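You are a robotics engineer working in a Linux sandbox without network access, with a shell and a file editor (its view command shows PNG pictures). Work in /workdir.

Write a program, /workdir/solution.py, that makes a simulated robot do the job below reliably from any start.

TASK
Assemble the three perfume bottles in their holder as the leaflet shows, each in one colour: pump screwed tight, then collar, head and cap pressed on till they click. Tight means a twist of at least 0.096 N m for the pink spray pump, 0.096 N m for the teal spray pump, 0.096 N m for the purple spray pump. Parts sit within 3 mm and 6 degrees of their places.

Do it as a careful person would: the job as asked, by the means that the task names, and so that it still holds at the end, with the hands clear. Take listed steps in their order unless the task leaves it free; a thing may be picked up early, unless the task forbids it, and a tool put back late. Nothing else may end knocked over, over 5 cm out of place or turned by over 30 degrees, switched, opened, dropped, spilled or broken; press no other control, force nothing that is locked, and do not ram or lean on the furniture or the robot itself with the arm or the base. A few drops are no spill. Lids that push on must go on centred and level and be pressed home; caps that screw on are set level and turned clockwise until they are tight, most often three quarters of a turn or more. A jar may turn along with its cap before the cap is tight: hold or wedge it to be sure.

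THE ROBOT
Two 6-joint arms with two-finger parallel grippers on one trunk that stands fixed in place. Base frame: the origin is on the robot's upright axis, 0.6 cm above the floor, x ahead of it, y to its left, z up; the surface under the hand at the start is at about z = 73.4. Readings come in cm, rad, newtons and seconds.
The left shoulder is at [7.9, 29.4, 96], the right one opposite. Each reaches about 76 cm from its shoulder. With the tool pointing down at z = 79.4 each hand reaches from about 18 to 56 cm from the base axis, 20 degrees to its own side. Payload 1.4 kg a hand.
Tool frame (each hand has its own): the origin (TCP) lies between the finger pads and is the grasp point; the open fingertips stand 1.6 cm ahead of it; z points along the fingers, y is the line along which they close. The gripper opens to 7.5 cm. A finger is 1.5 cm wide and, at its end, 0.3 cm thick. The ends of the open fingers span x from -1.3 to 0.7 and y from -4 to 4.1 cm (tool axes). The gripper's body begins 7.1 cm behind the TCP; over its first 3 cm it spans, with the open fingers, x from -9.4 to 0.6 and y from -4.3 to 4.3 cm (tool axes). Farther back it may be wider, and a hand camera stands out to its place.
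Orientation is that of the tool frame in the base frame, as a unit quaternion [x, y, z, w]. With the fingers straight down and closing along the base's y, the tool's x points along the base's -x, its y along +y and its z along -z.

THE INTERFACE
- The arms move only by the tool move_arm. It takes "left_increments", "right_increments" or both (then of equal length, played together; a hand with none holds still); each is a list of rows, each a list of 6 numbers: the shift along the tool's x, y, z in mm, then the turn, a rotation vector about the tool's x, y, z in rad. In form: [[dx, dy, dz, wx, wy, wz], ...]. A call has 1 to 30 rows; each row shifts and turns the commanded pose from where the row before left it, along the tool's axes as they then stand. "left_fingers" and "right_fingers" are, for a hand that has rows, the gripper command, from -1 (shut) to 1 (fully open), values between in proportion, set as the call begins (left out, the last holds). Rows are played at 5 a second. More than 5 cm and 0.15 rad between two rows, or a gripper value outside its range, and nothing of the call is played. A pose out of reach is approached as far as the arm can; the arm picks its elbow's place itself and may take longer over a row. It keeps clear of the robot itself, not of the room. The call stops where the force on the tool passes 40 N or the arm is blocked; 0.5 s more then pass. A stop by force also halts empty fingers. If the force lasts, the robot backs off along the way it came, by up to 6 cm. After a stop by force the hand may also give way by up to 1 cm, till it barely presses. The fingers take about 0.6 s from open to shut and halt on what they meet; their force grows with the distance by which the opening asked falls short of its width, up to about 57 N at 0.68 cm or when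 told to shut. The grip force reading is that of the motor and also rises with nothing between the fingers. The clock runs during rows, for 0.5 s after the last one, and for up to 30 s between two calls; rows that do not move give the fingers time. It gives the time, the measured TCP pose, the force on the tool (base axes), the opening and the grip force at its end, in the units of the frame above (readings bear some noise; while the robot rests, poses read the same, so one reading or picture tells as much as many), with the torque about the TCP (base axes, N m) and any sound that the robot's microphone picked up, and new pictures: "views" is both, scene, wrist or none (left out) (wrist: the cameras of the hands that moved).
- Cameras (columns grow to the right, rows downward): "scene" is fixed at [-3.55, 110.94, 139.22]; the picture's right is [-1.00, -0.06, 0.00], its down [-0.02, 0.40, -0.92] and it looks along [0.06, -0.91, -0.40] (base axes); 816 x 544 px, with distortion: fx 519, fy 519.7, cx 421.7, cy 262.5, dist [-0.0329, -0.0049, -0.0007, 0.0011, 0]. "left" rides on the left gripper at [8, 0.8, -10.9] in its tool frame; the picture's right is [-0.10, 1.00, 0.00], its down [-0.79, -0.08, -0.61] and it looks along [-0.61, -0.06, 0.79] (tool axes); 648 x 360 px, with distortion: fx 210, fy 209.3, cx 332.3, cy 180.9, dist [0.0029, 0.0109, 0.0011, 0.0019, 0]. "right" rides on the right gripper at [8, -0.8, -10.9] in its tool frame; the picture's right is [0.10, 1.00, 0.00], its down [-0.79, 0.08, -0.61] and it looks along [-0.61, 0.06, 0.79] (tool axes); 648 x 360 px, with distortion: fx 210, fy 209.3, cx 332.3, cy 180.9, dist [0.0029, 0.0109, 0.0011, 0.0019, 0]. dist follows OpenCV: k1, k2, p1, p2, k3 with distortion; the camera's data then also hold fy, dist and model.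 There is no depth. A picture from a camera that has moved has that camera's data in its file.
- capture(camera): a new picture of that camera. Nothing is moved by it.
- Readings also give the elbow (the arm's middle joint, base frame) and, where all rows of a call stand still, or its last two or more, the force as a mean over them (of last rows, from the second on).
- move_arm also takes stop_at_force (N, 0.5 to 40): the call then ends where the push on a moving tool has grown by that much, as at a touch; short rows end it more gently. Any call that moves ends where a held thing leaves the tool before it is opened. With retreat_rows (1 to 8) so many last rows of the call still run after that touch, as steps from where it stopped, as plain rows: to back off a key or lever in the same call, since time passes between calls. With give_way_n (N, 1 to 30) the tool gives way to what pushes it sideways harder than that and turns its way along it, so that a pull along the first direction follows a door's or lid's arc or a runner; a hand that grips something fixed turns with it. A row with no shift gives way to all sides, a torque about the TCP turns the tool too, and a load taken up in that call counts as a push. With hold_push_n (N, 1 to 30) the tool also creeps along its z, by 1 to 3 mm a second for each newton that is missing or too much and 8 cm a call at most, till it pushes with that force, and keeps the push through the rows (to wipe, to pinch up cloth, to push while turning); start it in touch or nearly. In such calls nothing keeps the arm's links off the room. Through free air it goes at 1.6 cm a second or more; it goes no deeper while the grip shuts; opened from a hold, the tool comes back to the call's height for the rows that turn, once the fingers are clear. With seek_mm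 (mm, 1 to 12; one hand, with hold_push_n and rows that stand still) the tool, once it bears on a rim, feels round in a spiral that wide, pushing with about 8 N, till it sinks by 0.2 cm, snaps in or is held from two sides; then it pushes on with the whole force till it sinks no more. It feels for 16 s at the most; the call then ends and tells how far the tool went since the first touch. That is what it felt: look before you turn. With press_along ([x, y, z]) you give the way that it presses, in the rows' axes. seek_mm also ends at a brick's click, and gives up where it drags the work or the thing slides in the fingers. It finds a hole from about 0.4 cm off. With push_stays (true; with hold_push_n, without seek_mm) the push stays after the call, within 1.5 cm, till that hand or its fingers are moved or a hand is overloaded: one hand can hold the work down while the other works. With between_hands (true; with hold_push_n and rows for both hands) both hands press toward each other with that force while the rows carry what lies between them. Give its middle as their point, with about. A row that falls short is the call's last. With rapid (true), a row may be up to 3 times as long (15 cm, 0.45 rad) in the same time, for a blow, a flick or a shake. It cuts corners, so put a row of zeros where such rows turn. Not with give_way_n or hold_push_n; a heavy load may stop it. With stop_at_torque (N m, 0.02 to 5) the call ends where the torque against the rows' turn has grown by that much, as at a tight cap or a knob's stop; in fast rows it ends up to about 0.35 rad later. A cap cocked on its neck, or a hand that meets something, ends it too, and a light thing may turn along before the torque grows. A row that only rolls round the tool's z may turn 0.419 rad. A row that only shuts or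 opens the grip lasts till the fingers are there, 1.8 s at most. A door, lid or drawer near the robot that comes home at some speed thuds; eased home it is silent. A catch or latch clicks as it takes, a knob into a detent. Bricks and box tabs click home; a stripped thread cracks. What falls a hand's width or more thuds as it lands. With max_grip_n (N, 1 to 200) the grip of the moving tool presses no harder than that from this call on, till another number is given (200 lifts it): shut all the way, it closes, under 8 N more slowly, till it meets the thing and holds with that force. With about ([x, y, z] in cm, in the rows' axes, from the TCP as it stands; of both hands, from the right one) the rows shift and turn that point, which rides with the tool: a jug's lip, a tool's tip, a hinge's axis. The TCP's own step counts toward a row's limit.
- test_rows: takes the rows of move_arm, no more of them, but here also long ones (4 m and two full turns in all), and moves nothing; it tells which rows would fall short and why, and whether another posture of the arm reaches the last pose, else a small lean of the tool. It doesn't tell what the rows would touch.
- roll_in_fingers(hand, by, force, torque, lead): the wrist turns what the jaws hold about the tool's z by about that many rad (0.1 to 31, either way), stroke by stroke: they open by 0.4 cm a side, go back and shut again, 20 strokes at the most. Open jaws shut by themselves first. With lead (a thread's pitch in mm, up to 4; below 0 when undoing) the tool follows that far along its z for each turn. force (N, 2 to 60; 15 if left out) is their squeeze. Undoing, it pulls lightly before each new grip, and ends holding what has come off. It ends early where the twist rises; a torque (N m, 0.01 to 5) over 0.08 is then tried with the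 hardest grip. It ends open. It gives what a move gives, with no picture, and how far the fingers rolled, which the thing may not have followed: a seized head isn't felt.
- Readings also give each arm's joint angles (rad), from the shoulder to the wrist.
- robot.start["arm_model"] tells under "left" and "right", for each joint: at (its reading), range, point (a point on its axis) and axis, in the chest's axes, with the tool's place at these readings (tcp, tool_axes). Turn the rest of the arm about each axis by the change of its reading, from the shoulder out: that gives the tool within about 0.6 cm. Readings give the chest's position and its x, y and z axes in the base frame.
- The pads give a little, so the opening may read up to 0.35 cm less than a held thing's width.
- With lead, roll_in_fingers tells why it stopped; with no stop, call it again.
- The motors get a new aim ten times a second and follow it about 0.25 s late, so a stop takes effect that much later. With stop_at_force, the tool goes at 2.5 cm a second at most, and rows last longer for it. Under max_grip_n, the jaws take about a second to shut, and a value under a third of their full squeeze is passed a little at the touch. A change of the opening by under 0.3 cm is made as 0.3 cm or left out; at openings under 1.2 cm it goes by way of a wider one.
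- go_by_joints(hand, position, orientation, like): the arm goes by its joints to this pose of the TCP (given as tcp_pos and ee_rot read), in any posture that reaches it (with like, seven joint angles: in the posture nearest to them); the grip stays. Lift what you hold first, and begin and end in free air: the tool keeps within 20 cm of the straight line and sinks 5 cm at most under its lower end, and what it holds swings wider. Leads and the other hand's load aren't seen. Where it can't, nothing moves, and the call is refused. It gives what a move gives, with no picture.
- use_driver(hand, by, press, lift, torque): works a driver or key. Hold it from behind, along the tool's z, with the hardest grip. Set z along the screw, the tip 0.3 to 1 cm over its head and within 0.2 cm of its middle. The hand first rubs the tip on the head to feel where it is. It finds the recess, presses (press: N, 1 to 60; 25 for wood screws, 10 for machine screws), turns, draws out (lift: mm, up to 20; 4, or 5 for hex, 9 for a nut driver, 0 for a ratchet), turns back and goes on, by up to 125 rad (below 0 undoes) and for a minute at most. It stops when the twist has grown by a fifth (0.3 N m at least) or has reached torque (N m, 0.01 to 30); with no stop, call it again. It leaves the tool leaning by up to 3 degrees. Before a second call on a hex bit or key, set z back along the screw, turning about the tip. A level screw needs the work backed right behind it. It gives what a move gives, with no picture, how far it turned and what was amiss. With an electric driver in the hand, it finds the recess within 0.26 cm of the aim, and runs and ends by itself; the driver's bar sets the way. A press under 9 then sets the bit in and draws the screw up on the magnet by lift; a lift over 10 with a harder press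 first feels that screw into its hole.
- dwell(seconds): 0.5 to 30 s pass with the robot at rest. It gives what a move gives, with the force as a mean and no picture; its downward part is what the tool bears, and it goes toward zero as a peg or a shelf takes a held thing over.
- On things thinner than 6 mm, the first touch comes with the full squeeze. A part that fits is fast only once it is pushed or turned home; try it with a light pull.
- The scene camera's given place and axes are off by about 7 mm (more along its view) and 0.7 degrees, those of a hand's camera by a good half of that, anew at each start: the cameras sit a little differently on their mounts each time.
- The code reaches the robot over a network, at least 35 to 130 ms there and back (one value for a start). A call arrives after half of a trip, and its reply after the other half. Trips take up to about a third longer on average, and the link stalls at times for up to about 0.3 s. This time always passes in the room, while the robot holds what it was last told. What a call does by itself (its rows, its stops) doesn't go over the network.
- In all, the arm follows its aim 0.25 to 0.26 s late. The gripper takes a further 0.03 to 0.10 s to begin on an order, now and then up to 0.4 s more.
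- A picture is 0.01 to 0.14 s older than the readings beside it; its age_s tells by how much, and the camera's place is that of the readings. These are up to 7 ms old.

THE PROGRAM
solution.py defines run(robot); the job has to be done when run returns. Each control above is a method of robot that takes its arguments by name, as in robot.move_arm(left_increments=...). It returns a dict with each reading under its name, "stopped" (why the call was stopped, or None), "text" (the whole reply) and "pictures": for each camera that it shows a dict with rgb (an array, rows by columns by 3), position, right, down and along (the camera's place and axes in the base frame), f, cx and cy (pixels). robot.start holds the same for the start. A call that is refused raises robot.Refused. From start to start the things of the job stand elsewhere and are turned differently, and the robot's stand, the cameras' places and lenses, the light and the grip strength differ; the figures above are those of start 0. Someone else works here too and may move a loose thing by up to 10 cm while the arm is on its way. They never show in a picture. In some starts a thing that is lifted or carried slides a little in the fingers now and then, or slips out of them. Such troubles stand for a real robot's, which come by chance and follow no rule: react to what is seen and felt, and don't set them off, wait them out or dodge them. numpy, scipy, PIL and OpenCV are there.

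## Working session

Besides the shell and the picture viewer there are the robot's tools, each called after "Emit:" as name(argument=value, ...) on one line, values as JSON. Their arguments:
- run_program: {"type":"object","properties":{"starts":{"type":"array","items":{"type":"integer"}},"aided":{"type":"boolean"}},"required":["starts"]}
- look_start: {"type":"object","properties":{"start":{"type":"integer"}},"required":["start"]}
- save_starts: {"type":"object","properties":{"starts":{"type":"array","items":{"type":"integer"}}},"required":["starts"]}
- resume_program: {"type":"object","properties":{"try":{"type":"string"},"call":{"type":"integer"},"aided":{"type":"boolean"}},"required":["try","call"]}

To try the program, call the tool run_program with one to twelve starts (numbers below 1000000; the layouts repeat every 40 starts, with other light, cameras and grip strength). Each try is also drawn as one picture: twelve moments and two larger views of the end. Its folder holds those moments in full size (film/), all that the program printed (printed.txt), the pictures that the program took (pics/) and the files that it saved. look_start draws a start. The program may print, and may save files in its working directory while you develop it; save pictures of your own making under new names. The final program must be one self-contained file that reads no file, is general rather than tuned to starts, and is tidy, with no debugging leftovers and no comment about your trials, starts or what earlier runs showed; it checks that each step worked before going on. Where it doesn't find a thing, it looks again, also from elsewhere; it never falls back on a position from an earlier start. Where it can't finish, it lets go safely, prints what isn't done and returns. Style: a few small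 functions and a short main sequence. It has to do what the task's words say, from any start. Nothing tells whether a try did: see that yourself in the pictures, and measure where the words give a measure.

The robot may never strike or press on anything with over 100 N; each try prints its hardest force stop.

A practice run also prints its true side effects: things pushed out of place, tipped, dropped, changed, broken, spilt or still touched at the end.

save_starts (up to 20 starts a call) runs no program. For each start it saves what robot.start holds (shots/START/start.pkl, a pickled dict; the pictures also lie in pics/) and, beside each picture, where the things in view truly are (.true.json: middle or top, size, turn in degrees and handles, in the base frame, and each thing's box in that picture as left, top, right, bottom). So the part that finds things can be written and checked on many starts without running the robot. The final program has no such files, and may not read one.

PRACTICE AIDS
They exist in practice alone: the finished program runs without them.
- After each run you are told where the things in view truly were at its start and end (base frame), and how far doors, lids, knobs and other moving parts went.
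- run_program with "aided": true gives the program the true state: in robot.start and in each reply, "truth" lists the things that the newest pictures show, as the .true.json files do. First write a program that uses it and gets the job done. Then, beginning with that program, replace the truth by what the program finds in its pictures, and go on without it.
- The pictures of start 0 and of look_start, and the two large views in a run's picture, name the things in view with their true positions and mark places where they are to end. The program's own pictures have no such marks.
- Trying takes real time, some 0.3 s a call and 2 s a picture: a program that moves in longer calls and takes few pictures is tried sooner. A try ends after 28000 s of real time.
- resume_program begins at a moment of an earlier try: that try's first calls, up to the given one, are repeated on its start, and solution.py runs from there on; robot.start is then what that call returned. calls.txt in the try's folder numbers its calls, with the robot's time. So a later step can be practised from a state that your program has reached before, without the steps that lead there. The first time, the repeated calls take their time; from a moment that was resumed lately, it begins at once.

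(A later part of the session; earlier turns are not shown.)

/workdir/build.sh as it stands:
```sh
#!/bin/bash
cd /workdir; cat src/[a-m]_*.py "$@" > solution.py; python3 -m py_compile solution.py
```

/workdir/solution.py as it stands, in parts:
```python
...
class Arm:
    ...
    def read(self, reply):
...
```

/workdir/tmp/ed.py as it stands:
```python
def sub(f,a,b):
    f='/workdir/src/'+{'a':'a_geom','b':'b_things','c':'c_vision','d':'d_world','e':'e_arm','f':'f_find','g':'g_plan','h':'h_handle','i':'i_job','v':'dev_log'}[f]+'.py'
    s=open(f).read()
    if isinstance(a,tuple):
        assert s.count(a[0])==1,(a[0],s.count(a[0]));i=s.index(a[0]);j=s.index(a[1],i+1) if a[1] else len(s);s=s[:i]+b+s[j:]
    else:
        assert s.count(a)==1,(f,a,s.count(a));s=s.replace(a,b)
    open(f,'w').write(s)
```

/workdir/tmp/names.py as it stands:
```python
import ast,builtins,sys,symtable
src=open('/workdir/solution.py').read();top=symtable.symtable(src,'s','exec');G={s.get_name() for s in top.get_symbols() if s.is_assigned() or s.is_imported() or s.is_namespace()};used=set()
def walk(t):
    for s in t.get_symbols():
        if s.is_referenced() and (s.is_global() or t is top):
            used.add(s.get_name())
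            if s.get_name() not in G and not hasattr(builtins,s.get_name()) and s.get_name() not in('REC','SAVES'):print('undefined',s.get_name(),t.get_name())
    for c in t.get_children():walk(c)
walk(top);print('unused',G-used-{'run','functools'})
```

```bash
cd /workdir && cat src/f_find.py
```

```text
# ---------------------------------------------------------------- finding things

AREAS = {"bottle": 26, "pump": 3.8, "collar": 7.5, "head": 2.0, "cap": 13}  # of their outlines, roughly


def votes(pictures, points, colour):
    """The share of the pictures in which each point has the colour."""
    total = count = 0
    for picture in pictures:
        seen = local(picture.camera, points)
        pixels = picture.project(seen)
        free = sample(picture.free, pixels) * (seen[..., 2] > 1)
        total, count = total + free * sample(picture.masks[colour], pixels), count + free
    return total / (count + 0.5)


def find_slab(pictures, kind, colour, around, reach, yaws):
    """The place where the top of a box shows in its colour, with other colours all round it."""
    prism, cell = SHAPES[kind][0], 0.4
    steps = cell * np.arange(-int(reach / cell) - 38, int(reach / cell) + 39)
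    points = np.stack(np.meshgrid(steps + around[0], steps + around[1], prism.top, indexing="ij"), -1)[:, :, 0]
    shares = votes(pictures, points, colour).astype(np.float32)
    window = points[:77, :77] - points[38, 38]
    results = []
    for yaw in yaws:
        distance = box_distance((window @ rot(yaw * Z))[..., :2], prism.half)
        inside, rim = distance < 0, (distance > 0) & (distance < 2)
        scores = cv2.matchTemplate(shares, (inside / inside.sum() - rim / rim.sum()).astype(np.float32), cv2.TM_CCORR)
        row, column = np.unravel_index(scores.argmax(), scores.shape)
        results.append((scores.max(), pose(points[row + 38, column + 38] * [1, 1, 0], rot(yaw * Z))))
    score, place = max(results, key=lambda result: result[0])
    return score, Thing(kind, colour, place)


def find_leaflet(pictures, holder):
    """The leaning leaflet behind the holder, by its white lower edge and corners against the table."""
    lean = rot(0.47 * Y)
    along, corners = np.outer(np.linspace(-20, 20, 14), Y), np.array([[0, y, z] for y in (-1, 1) for z in (1, 2, 3)])
    inside = np.vstack([along + 0.6 * Z, corners * [1, 20.3, 1]]) @ lean.T
    outside = np.vstack([along - 0.6 * Z, corners * [1, 21.7, 1]]) @ lean.T
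    trials = np.array(list(itertools.product(np.arange(11, 21, 0.5), np.arange(-13, 8), np.arange(-0.2, 0.21, 0.025))))
    feet = holder.frame @ pose(trials * [1, 1, 0], rot(trials * Z))
    scores = votes(pictures, apply(feet, inside), "white") * votes(pictures, apply(feet, outside), "wooden")
    return feet[scores.mean(1).argmax()] @ pose(axes=lean) @ pose(SHAPES["leaflet"][0].half[0] * X)


def replay(world, pictures):
    """Correct the model by pictures that were taken in earlier postures."""
    postures = [arm.posture for arm in world.arms]
    for picture in pictures:
        picture.arm.take(picture.posture)
        world.observe(picture)
    for arm, posture in zip(world.arms, postures):
        arm.take(posture)


def review(world, pictures):
    """Fit the model anew to the pictures, the best views of the holder first."""
    holder = world.things["pale", "holder"]

    def worth(picture):
        outline = Outline(holder, picture, picture.camera)
        return outline.in_sight(outline.points, []).sum() / outline.whole - outline.range / 200

    for arm in world.arms:
        world.doubt(arm, ERROR_DOUBTS.ravel(), anew=True)
    for thing in world.things.values():
        world.add(thing, loose(thing))
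    replay(world, sorted(pictures, key=worth, reverse=True))


def loose(thing):
    """The doubt about a thing that has only been seen roughly."""
    return LYING if thing.kind == "pump" else STANDING


def find_fixtures(world, pictures):
    """Find the holder, the white block and the leaflet, and the cameras' errors with them."""
    score, holder = find_slab(pictures, "holder", "pale", (45, 5), 30, np.arange(-1.2, 1.21, 0.05))
    if score < 0.08:
        return False
    world.things.clear()
    world.add(holder, STANDING)
    review(world, pictures)
    yaws = heading(holder.frame[:, 0]) + np.arange(-0.3, 0.31, 0.03)
    world.add(find_slab(pictures, "block", "white", apply(holder.frame, -19 * Y), 9, yaws)[1], STANDING)
    leaflet = find_leaflet(pictures, holder)
    for name, offset in (("middle", 0), ("left", 63), ("right", -63)):  # the neighbours' leaflets stand in its row
        world.add(Thing("leaflet", name, shifted(leaflet, offset * holder.frame[:3, 1])), STANDING)
    return True


def blobs(picture, colour):
    """The middle of each patch of a colour, and its area as seen from 1 cm."""
    contours = cv2.findContours(picture.masks[colour] & picture.free, cv2.RETR_EXTERNAL, cv2.CHAIN_APPROX_SIMPLE)[0]
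    for hull in map(cv2.convexHull, contours):
        moments = cv2.moments(hull)
        if moments["m00"] > 8:
            middle = np.array([moments["m10"], moments["m01"]]) / moments["m00"]
            area = moments["m00"] + cv2.arcLength(hull, True) / 2
            yield middle, area / picture.focal.prod() / norm(picture.ray(middle)) ** 3


def spots(world, pictures, thing, height):
    """Where patches of the right colour and size put a part's middle, if that is at the given height."""
    points, holder = [], world.things["pale", "holder"].frame
    for picture in pictures:
        eye = picture.camera[:3, 3]
        for middle, area in blobs(picture, thing.colour):
            point = picture.point_at(middle, height)
            on_bench = box_distance(local(holder, point)[:2] - [0, 5], [36, 52]) < 0
            if on_bench and 0.3 < area * norm(point - eye) ** 2 / AREAS[thing.kind] < 1.9:
                points.append(point)
    points = np.reshape(points, (-1, 3))
    for other in world.things.values():
        points = points[other.distance(points) > {"leaflet": -1, "holder": -1}.get(other.kind, 0.4)]
    if len(points):
        ring = SHAPES["cap"][0].corners[:32:2] * 2.5
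        points = points[votes(pictures, points[:, None] * [1, 1, 0] + ring, "wooden").mean(1) > 0.15]
    for _ in range(6):
        if not len(points):
            break
        near = norm(points[:, None] - points, axis=-1) < 0.6
        crowd = near[near.sum(1).argmax()]
        yield points[crowd].mean(0)
        points = points[~crowd]


def likeness(thing, views, reach):
    """How well a thing's outline shows in the pictures, each given with the known things' outlines."""
    total, count = 0, 0.5
    for picture, camera, others in views:
        outline = Outline(thing, picture, camera)
        outline.keep(outline.in_sight(outline.points, others))
        if len(outline.points) >= 6:
            weight = len(outline.points) / outline.whole * min(30 / outline.range, 2)
            total, count = total + weight * outline.contrast(reach)[0], count + weight
    return total / count


def streaks(pictures, lines):
    """How plainly the pictures show a white streak along each row of points."""
    total = 0
    for picture in pictures:
        seen = local(picture.camera, lines)
        pixels, scale = picture.project(seen), picture.focal[0] / np.maximum(seen[..., 2:], 5)
        across = unit((pixels[:, :1] - pixels[:, -1:])[..., ::-1] * [1, -1])
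        offsets = np.array([-0.15 * scale, 0 * scale, 0.15 * scale, -0.35 * scale - 1.5, 0.35 * scale + 1.5])
        shades = np.log([sample(picture.rgb, places).min(-1) + 0.03 for places in pixels + offsets * across])
        ridge = np.clip(2 * (shades[:3].max(0) - shades[3:].max(0)), -0.3, 1)
        total = total + ridge * sample(picture.free, pixels) * (seen[..., 2] > 5) / norm(seen, axis=-1)
    return total.sum(1)


def pump_axes(world, pictures, middle):
    """How a pump lies, by the direction in which its white tube leaves the ferrule."""
    may_lean = world.clearance(as_balls(middle[None]), table=False) < 5
    tilts = np.arange(-0.36, 0.9, 0.12) if may_lean else [0]
    yaws, tilts = (grid.ravel() for grid in np.meshgrid(np.arange(0, 6.28, 0.08), tilts))
    axes = rot(np.outer(yaws, Z)) @ rot(np.outer(tilts + np.pi / 2, Y))
    lines = middle + axes[:, None, :, 2] * np.array([1.3, -2, -2.6, -3.2, -3.8, -4.3, -4.8])[:, None]
    clear = world.clearance(as_balls(lines)) > -0.3
    return axes[np.argmax(streaks(pictures, lines) * (1 - 0.4 * np.abs(tilts)) * clear)]


def candidates(world, pictures, thing, rest):
    """Places that a part might have."""
    half = thing.prisms[0 if thing.kind == "bottle" else -1].top / 2
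    if thing.kind == "pump":
        for height in (1.05, 1.8, 2.5, 3.15):
            for spot in spots(world, pictures, thing, height):
                yield pose(spot, pump_axes(world, pictures, spot)) @ pose(-half * Z)
        return
    turns = spins(18) if abs(rest[2, 2]) < 0.9 else spins(24)[:12 if thing.kind == "bottle" else 1]
    for spot in spots(world, pictures, thing, apply(rest, half * Z)[2]):
        yield from pose(spot, (turns @ rest)[:, :3, :3]) @ pose(-half * Z)


def climb(thing, views):
    """Shift and turn a part on the table till it fits best. Gives its likeness and the part there."""
    best = likeness(thing, views, 2), thing
    for size in (0.5, 0.5, 0.25, 0.15):
        for twist in np.vstack([np.diag([size, size, 0, 0, 0, 0.3 * size])[[0, 1, 5]] * side for side in (1, -1)]):
            trial = thing.at(nudge(best[1].place, lever(best[1].place[:3, 3] - best[1].middle) @ twist))
            best = max(best, (likeness(trial, views, 2), trial), key=lambda pair: pair[0])
    return best


def end_for_end(thing):
    """The part turned over, so that its body fills the same room."""
    middle = pose(Z * thing.prisms[0].top / 2)
    return thing.at(thing.frame @ middle @ pose(axes=DOWN) @ inv(middle))


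def is_reversed(world, picture, thing):
    """Whether the end of a part that faces the camera is plain where it should be hollow, or the other way round."""
    outlines = world.outlines(picture)
    outline, body = Outline(thing, picture, picture.camera), thing.prisms[0]
    disc = np.vstack([SHAPES["cap"][0].corners[:32:2] * body.half.min() * size for size in (0.08, 0.2, 0.3, 0.42)])
    for height, side in ((0, -1), (body.top, 1)):
        points = apply(outline.view, disc + height * Z)
        if side * outline.view[:3, 2] @ unit(points[0]) < -0.35 and outline.in_sight(points, outlines).all():
            shades = sample(picture.rgb, picture.project(points)).max(1)
            hollow = 1 - np.percentile(shades, 8) / np.percentile(shades, 75)
            return hollow < 0.15 if (side > 0) == (thing.kind == "bottle") else hollow > 0.42
    return False


def find_part(world, pictures, thing):
    """The likeness of a part's best place in the pictures, and the part there."""
    def has_room(trial):
        return world.clearance(as_balls(apply(trial.frame, thing.skin)), table=False) > -0.6

    views = [(picture, picture.camera, world.outlines(picture)) for picture in pictures]
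    best = 0, thing
    for rest in thing.rests()[:None if thing.handled else 1]:
        trials = list(filter(has_room, map(thing.at, candidates(world, pictures, thing, rest))))
        if trials:
            found = climb(max(trials, key=lambda trial: likeness(trial, views, 4)), views)
            if abs(rest[2, 2]) < 0.1 and thing.kind != "pump":
                found = max(found, climb(end_for_end(found[1]), views), key=lambda pair: pair[0])
            best = found if found[0] > best[0] + 0.04 else best
    if thing.handled and (thing.kind == "bottle" or (thing.colour, "bottle") in world.things):
        seated = thing.at(seat(world, thing))
        best = max(best, (likeness(seated, views, 1) - 0.1, seated), key=lambda pair: pair[0])
    return best


def find_parts(world, pictures):
    """Look in the pictures for all parts whose place isn't known, the big ones first."""
    found = []
    for thing in sorted(world.lost.values(), key=lambda thing: -AREAS[thing.kind]):
        score, thing = find_part(world, pictures, thing)
        if score > 0.42:
            thing.tumbled = thing.handled and thing.kind in ("bottle", "head", "cap")
            world.add(thing, loose(thing))
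            found.append(thing)
    return found


def let_rest(world, thing):
    """Where a part is seen close to a way of resting on the table, take it to rest just so."""
    alone = world.clearance(as_balls(apply(thing.frame, thing.skin)), [thing], table=False) > 0.8
    for rest in thing.rests():
        up = thing.frame[:3, :3] @ rest[2, :3]
        if thing.kind == "bottle" and abs(rest[2, 2]) < 0.9:
            up *= np.sign(up[2])
        elif abs(rest[2, 2]) < 0.9:
            axis = thing.frame[:3, 2]
            up = rest[2, 2] * axis + norm(rest[2, :2]) * unit(Z - axis[2] * axis)
        if up[2] > (0.9 if alone else 0.975) and abs(thing.frame[2, 3] - rest[2, 3]) < (1 if alone else 0.35):
            frame = nudge(thing.frame, np.r_[0, 0, rest[2, 3] - thing.frame[2, 3], np.cross(up, Z)])
            world.constrain(thing, frame, [9, 9, 0.03, 0.003, 0.003, 9])
```

```bash
cd /workdir && rm -rf tmp/src_v6 && cp -r src tmp/src_v6 && cd tmp && python - <<'E'
from ed import sub
sub('g','for share in (0.3, 0.6, 1.0):','for share in (0.1, 0.2, 0.35, 0.6, 1.0):')
sub('h','0.28 < height < passed','0.42 < height < passed')
sub('h','SLID = np.array([0.2, 0.01, 0.2, 0.005, 0.07, 0.005])','SLID = np.array([0.2, 0.01, 0.2, 0.005, 0.02, 0.005])')
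E
cd .. && ./build.sh && python tmp/names.py; grep -h REFIT runs/032_*/notes.txt runs/030_*/notes.txt | cut -c1-140 | head -50; df -h /workdir | tail -1; du -sh runs
```

```text
unused {'CORNERS'}
[1182]   REFIT purple collar [0.15 1.  ] [-0.04  0.   -0.35 -0.    0.    0.  ]
[1435]   REFIT pink head [0.05 0.71] [ 0.   -0.   -0.13  0.01 -0.02  0.  ]
[960]   REFIT teal collar [0.17 1.  ] [-0.03 -0.01 -0.31  0.01 -0.02 -0.  ]
[457]   REFIT teal pump [0.28 0.93] [ 0.06 -0.03 -0.05 -0.05 -0.08  0.  ]
[1052]   REFIT purple collar [0.28 1.  ] [-0.03 -0.02 -0.25 -0.    0.    0.  ]
/dev/vda        252G   21G   61G  26% /
18G	runs
```

```bash
cd /workdir && grep -n "CORNERS" src/*.py; cat src/a_geom.py src/b_things.py
```

```text
src/b_things.py:9:CORNERS = np.array([[1, 1], [-1, 1], [-1, -1], [1, -1]])
src/b_things.py:42:HOLDER_RIMS = [np.c_[CORNERS * half + [0, offset], np.full(4, HOLDER_TOP)] for half, offset in
"""Assemble three perfume bottles in their holder: bottle, pump, collar, head and cap.

Lengths are in cm. The world frame is the base frame shifted so that the table top is z = 0.
A Kalman filter fits the outlines of all things to the hand cameras' pictures and, with them,
the errors of both arms. Grasps and paths are planned against that model of the room.
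"""
import collections
import copy
import itertools

import cv2
import numpy as np
from scipy.spatial.transform import Rotation

# ---------------------------------------------------------------- geometry

X, Y, Z = np.eye(3)
DOWN = np.diag([-1.0, 1.0, -1.0])
norm = np.linalg.norm
inv = np.linalg.inv


def rot(vector):
    return Rotation.from_rotvec(vector).as_matrix()


def rotvec(matrix):
    return Rotation.from_matrix(matrix).as_rotvec()


def pose(position=(0, 0, 0), axes=np.eye(3)):
    result = np.zeros(np.broadcast_shapes(np.shape(position)[:-1], axes.shape[:-2]) + (4, 4))
    result[..., :3, :3], result[..., :3, 3], result[..., 3, 3] = axes, position, 1
    return result


def apply(frame, points):
    offset = frame[:3, 3] if frame.ndim == 2 else frame[:, None, :3, 3]
    return points @ np.swapaxes(frame[..., :3, :3], -1, -2) + offset


def local(frame, points):
    return (points - frame[:3, 3]) @ frame[:3, :3]


def shifted(frames, shift):
    return pose(shift) @ frames


def nudge(frame, twist):
    """Shift a frame and turn it about its own origin, both in the outer axes."""
    return pose(frame[:3, 3] + twist[:3], rot(twist[3:]) @ frame[:3, :3])


def gap(start, end):
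    """The twist that nudges start to end."""
    return np.r_[end[:3, 3] - start[:3, 3], rotvec(end[:3, :3] @ start[:3, :3].T)]


def lever(offset):
    """Matrix that carries a twist over to a point at the given offset."""
    result = np.eye(6)
    result[:3, 3:] = np.cross(np.eye(3), offset).T
    return result


def unit(vectors):
    return vectors / (norm(vectors, axis=-1, keepdims=True) + 1e-12)


def heading(vector):
    return np.arctan2(vector[1], vector[0])


def spins(count):
    """Poses that are evenly turned about z."""
    return pose(axes=rot(np.outer(np.arange(count) * 2 * np.pi / count, Z)))


def tool_axes(yaw, tilt=0.0):
    """Tool axes with level jaws: fingers down, leaned forward by tilt, then turned by yaw."""
    return rot(np.multiply.outer(yaw, Z)) @ rot(np.multiply.outer(tilt, -Y)) @ DOWN


def as_balls(points):
    """Points as balls without size."""
    return np.concatenate([points, 0 * points[..., :1]], -1)


def box_distance(points, half):
    excess = np.abs(points) - half
    return norm(np.maximum(excess, 0), axis=-1) + np.minimum(excess.max(-1), 0)


# ---------------------------------------------------------------- kinematics

SHOULDERS = {"left": np.array([6.0, 30.0, 96.0]), "right": np.array([6.0, -30.0, 96.0])}
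LINKS = np.array([[0, 0, 0], [2.0, 0, 0], [0, 0, 26.4], [24.5, 0, 6.0], [7.4, 0, 0], [0, 0, 0]])
JOINT_AXES = np.array([Z, Y, Y, Y, Z, X])
TOOL = pose([16.63, 0, -4.4], rot(Y * np.pi / 2))
LOWEST = np.array([-2.5, -1.53, -1.25, -1.535, -1.535, -2.059])
HIGHEST = np.array([2.5, 2.05, 1.48, 1.535, 1.535, 2.059])


def link_frames(joints):
    """The frames of the six joints and of the tool, from the shoulder."""
    frames = [np.eye(4)]
    for link, axis, angle in zip(LINKS, JOINT_AXES, np.transpose(joints)):
        frames.append(frames[-1] @ pose(link, rot(np.multiply.outer(angle, axis))))
    return np.array(frames[1:] + [frames[-1] @ TOOL])


def joint_twists(joints):
    """The tool's twist for a unit turn of each joint, as columns."""
    frames = link_frames(joints)[..., :3, :]
    axes = np.einsum("n...ij,nj->n...i", frames[:6, ..., :3], JOINT_AXES)
    return np.moveaxis(np.concatenate([np.cross(axes, frames[6, ..., 3] - frames[:6, ..., 3]), axes], -1), 0, -1)


def shifting_rates(joints):
    """The joints' turns that shift the tool along x and y, as columns; damped where the arm is stretched."""
    twists = joint_twists(joints) / np.array([100, 100, 100, 1, 1, 1])[:, None]
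    crosswise = np.swapaxes(twists, -1, -2)
    return np.linalg.solve(crosswise @ twists + 0.015 ** 2 * np.eye(6), crosswise[..., :2]) / 100


def weight_torques(joints):
    """Rough torques (N m) that the arm's own weight puts on its joints."""
    frames = link_frames(joints)
    centres = np.vstack([frames[2:5, :3, 3], apply(frames[6], np.array([-4.4, 0, -9.0]))])
    weights = np.outer([1.0, 0.8, 0.5, 0.7], -0.098 * Z)
    return np.array([np.cross(centres - frame[:3, 3], weights)[max(j - 1, 0) if j < 5 else 3:].sum(0)
                     @ frame[:3, :3] @ JOINT_AXES[j] for j, frame in enumerate(frames[:6])])


def solve_joints(tools):
    """Joint angles for tool poses given from the shoulder, and their room to the limits."""
    side, along = tools[..., :3, 0], tools[..., :3, 2]
    wrist = tools[..., :3, 3] - TOOL[0, 3] * along + TOOL[2, 3] * side
    swing = np.arctan2(wrist[..., 1], wrist[..., 0])
    out = np.stack([np.cos(swing), np.sin(swing), 0 * swing], -1)
    across = np.cross(Z, out)
    pitch = np.arctan2(-along[..., 2], (along * out).sum(-1))
    veer = np.arcsin(np.clip((along * across).sum(-1), -1, 1))
    hinge = np.sin(pitch)[..., None] * out + np.cos(pitch)[..., None] * Z
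    roll = np.arctan2((tools[..., :3, 1] * hinge).sum(-1), -(side * hinge).sum(-1))
    reach = (wrist * out).sum(-1) - LINKS[1, 0] - LINKS[4, 0] * np.cos(pitch)
    rise = wrist[..., 2] + LINKS[4, 0] * np.sin(pitch)
    upper, fore = norm(LINKS[2]), norm(LINKS[3])
    bend = np.arccos(np.clip((reach ** 2 + rise ** 2 - upper ** 2 - fore ** 2) / (2 * upper * fore), -1, 1))
    shoulder = np.arctan2(reach, rise) - np.arctan2(fore * np.sin(bend), upper + fore * np.cos(bend))
    elbow = bend - np.arctan2(LINKS[3, 0], LINKS[3, 2])
    joints = np.stack([swing, shoulder, elbow, pitch - shoulder - elbow, veer, roll], -1)
    return joints, np.minimum(joints - LOWEST, HIGHEST - joints).min(-1)


# ---------------------------------------------------------------- things

COLOURS = ("pink", "teal", "purple")  # from left to right, as on the leaflet
KINDS = ("bottle", "pump", "collar", "head", "cap")  # in the leaflet's order
POCKET_HALF, POCKET_STEP, POCKET_FLOOR, HOLDER_TOP = np.array([1.82, 2.21]), 8.5, 0.58, 2.12
# Heights above the bottle's foot at which a part rests loosely, and at which it is home.
SEATS = {"pump": (5.78, 5.24), "collar": (5.33, 5.2), "head": (7.5, 7.0), "cap": (5.63, 5.55)}
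CORNERS = np.array([[1, 1], [-1, 1], [-1, -1], [1, -1]])


class Prism:
    """An upright prism on a rounded rectangle; given one half width only, a cylinder."""

    def __init__(self, bottom, top, half_x, half_y=None, radius=None, bevel=0.05):
        self.bottom, self.top, self.radius = bottom, top, radius or half_x
        self.half = np.array([half_x, half_y or half_x])
        angles = (np.arange(32) + 0.5) * np.pi / 16
        circle = np.c_[np.cos(angles), np.sin(angles)]
        rings = [(bottom, 0), (top - bevel, 0), (top - 0.3 * bevel, 0.3 * bevel), (top, 0.9 * bevel)]
        self.corners = np.vstack([np.c_[np.sign(circle) * (self.half - self.radius) + circle * (self.radius - inset),
                                        np.full(32, height)] for height, inset in rings])

    def distance(self, points):
        aside = box_distance(points[..., :2], self.half - self.radius) - self.radius
        above = np.maximum(self.bottom - points[..., 2], points[..., 2] - self.top)
        return np.hypot(np.maximum(aside, 0), np.maximum(above, 0)) + np.minimum(np.maximum(aside, above), 0)


SHAPES = {
    "bottle": [Prism(0, 5.2, 2.08, 1.68, 0.28, 0.22), Prism(5.2, 6.2, 0.76)],
    "pump": [Prism(0, 1.5, 1.03)],
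    "collar": [Prism(0, 0.35, 1.65), Prism(0, 1.65, 1.4, bevel=0.1)],
    "head": [Prism(0, 1.3, 0.68)],
    "cap": [Prism(0, 3.6, 1.64, bevel=0.1)],
    "holder": [Prism(0, HOLDER_TOP, 3.5, 12.5, 0.05)],
    "block": [Prism(0, 5.1, 8.5, 1.6, 0.2, 0.1)],
    "leaflet": [Prism(0, 30.0, 8.5, 21.0, 0.1)],
}
PUMP_RODS = [Prism(-4.27, -1.45, 0.15), Prism(-1.0, 0, 0.36), Prism(1.55, 2.45, 0.2)]  # tube, body, stem
POCKET = Prism(POCKET_FLOOR, 20, *POCKET_HALF, 0.05)
HOLDER_RIMS = [np.c_[CORNERS * half + [0, offset], np.full(4, HOLDER_TOP)] for half, offset in
               [(SHAPES["holder"][0].half, 0)] + [(POCKET_HALF, k * POCKET_STEP) for k in (-1, 0, 1)]]


class Thing:
    """A part or a fixture. While an arm holds it, its place is kept in that hand's frame."""

    def __init__(self, kind, colour, place=np.eye(4)):
        self.kind, self.colour, self.place = kind, colour, place
        self.prisms = SHAPES[kind]
        self.rods = PUMP_RODS if kind == "pump" else []
        self.arm = None
        self.handled = False
        self.tumbled = False  # whether its outline leaves open which end is which
        self.turned = 0  # how far it has been screwed on
        self.presses = 0
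        self.misses = 0  # pictures in a row that didn't show it where it should be

    def __str__(self):
        return f"{self.colour} {self.kind}"

    def at(self, place):
        twin = copy.copy(self)
        twin.place, twin.arm, twin.misses = place, None, 0
        return twin

    @property
    def frame(self):
        return self.arm.hand @ self.place if self.arm else self.place

    @property
    def middle(self):
        return apply(self.frame, Z * self.prisms[-1].top / 2)

    @property
    def skin(self):
        """A few points of the surface, in the thing's own frame."""
        return np.vstack([prism.corners[1::5] for prism in self.prisms] + [rod.corners[::24] for rod in self.rods])

    def distance(self, points):
        points = local(self.frame, points)
        distance = np.min([prism.distance(points) for prism in self.prisms + self.rods], axis=0)
        for offset in (-POCKET_STEP, 0, POCKET_STEP) if self.kind == "holder" else ():
            distance = np.maximum(distance, -POCKET.distance(points - offset * Y))
        return distance

    def rests(self):
        """The poses in which the part can rest on the table, the usual one first."""
        turns = {"bottle": [0 * X, X, Y, 2 * X], "pump": [Y], "collar": [0 * Y, 1.12 * Y, 2 * Y]}.get(self.kind, [0 * Y, Y, 2 * Y])
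        corners = np.vstack([prism.corners for prism in self.prisms])
        return [pose(-(corners @ axes[2]).min() * Z, axes) for axes in rot(np.array(turns) * np.pi / 2)]

    def join(self, part):
        """Make a part that is home a piece of this bottle's shape."""
        lift = SEATS[part.kind][1]
        self.prisms = self.prisms[:{"head": 3, "cap": 2}.get(part.kind, 1)]
        self.prisms += [Prism(prism.bottom + lift, prism.top + lift, prism.radius) for prism in part.prisms]
        self.rods = [Prism(rod.bottom + SEATS["pump"][1], rod.top + SEATS["pump"][1], rod.radius) for rod in PUMP_RODS[2:]]


# ---------------------------------------------------------------- the hand's shape

FULL_OPENING = 7.5
PAD = np.array([0, 0, 0.9])  # the middle of the fingertip pads, in the hand's frame
OPEN_TIP = np.array([0.6, 3.88, 1.42])  # the corner of an open finger that its camera sees topmost
# Sections of a finger: z, least x, greatest x and thickness.
FINGER = np.array([[1.63, -0.6, 0.55, 0.25], [0.2, -1.6, 0.7, 0.45], [-1.8, -2.9, 0.7, 0.9],
                   [-3.9, -4.4, 0.7, 1.7], [-5.4, -9.4, 0.7, 2.35], [-7.0, -9.4, 0.7, 2.35]])
# Balls round the gripper's body, the camera's rod and the camera: centre and radius.
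BODY = np.array([[x, y, -8.5, 2.0] for x in (-1.2, -4.4, -7.6) for y in (-3.2, 0, 3.2)]
                + [[-4.4, 0, z, 3.3] for z in (-12, -15, -18)]
                + [[x, 0, -12, 1.3] for x in (1, 3.5, 6)] + [[8.8, 0, -12, 2.2]])


def finger_corners(opening, sections=FINGER):
    """Corners of both fingers, by finger, section and corner."""
    return np.array([[[[x, side * (opening / 2 + y), z] for x in (least, (least + most) / 2, most) for y in (0, thick)]
                      for z, least, most, thick in sections] for side in (-1, 1)])


def hand_balls(opening):
    """The hand as balls (centre and radius) in its own frame."""
    sections = np.vstack([FINGER, (FINGER[1:4] + FINGER[:3]) / 2])
    points = finger_corners(opening, sections).reshape(-1, 3)
    return np.vstack([np.c_[points, np.zeros(len(points))], BODY])
```

```bash
cd /workdir && ./build.sh src/dev_log.py && python -c "import ast;ast.parse(open('solution.py').read())"
```

```text
(no output)
```

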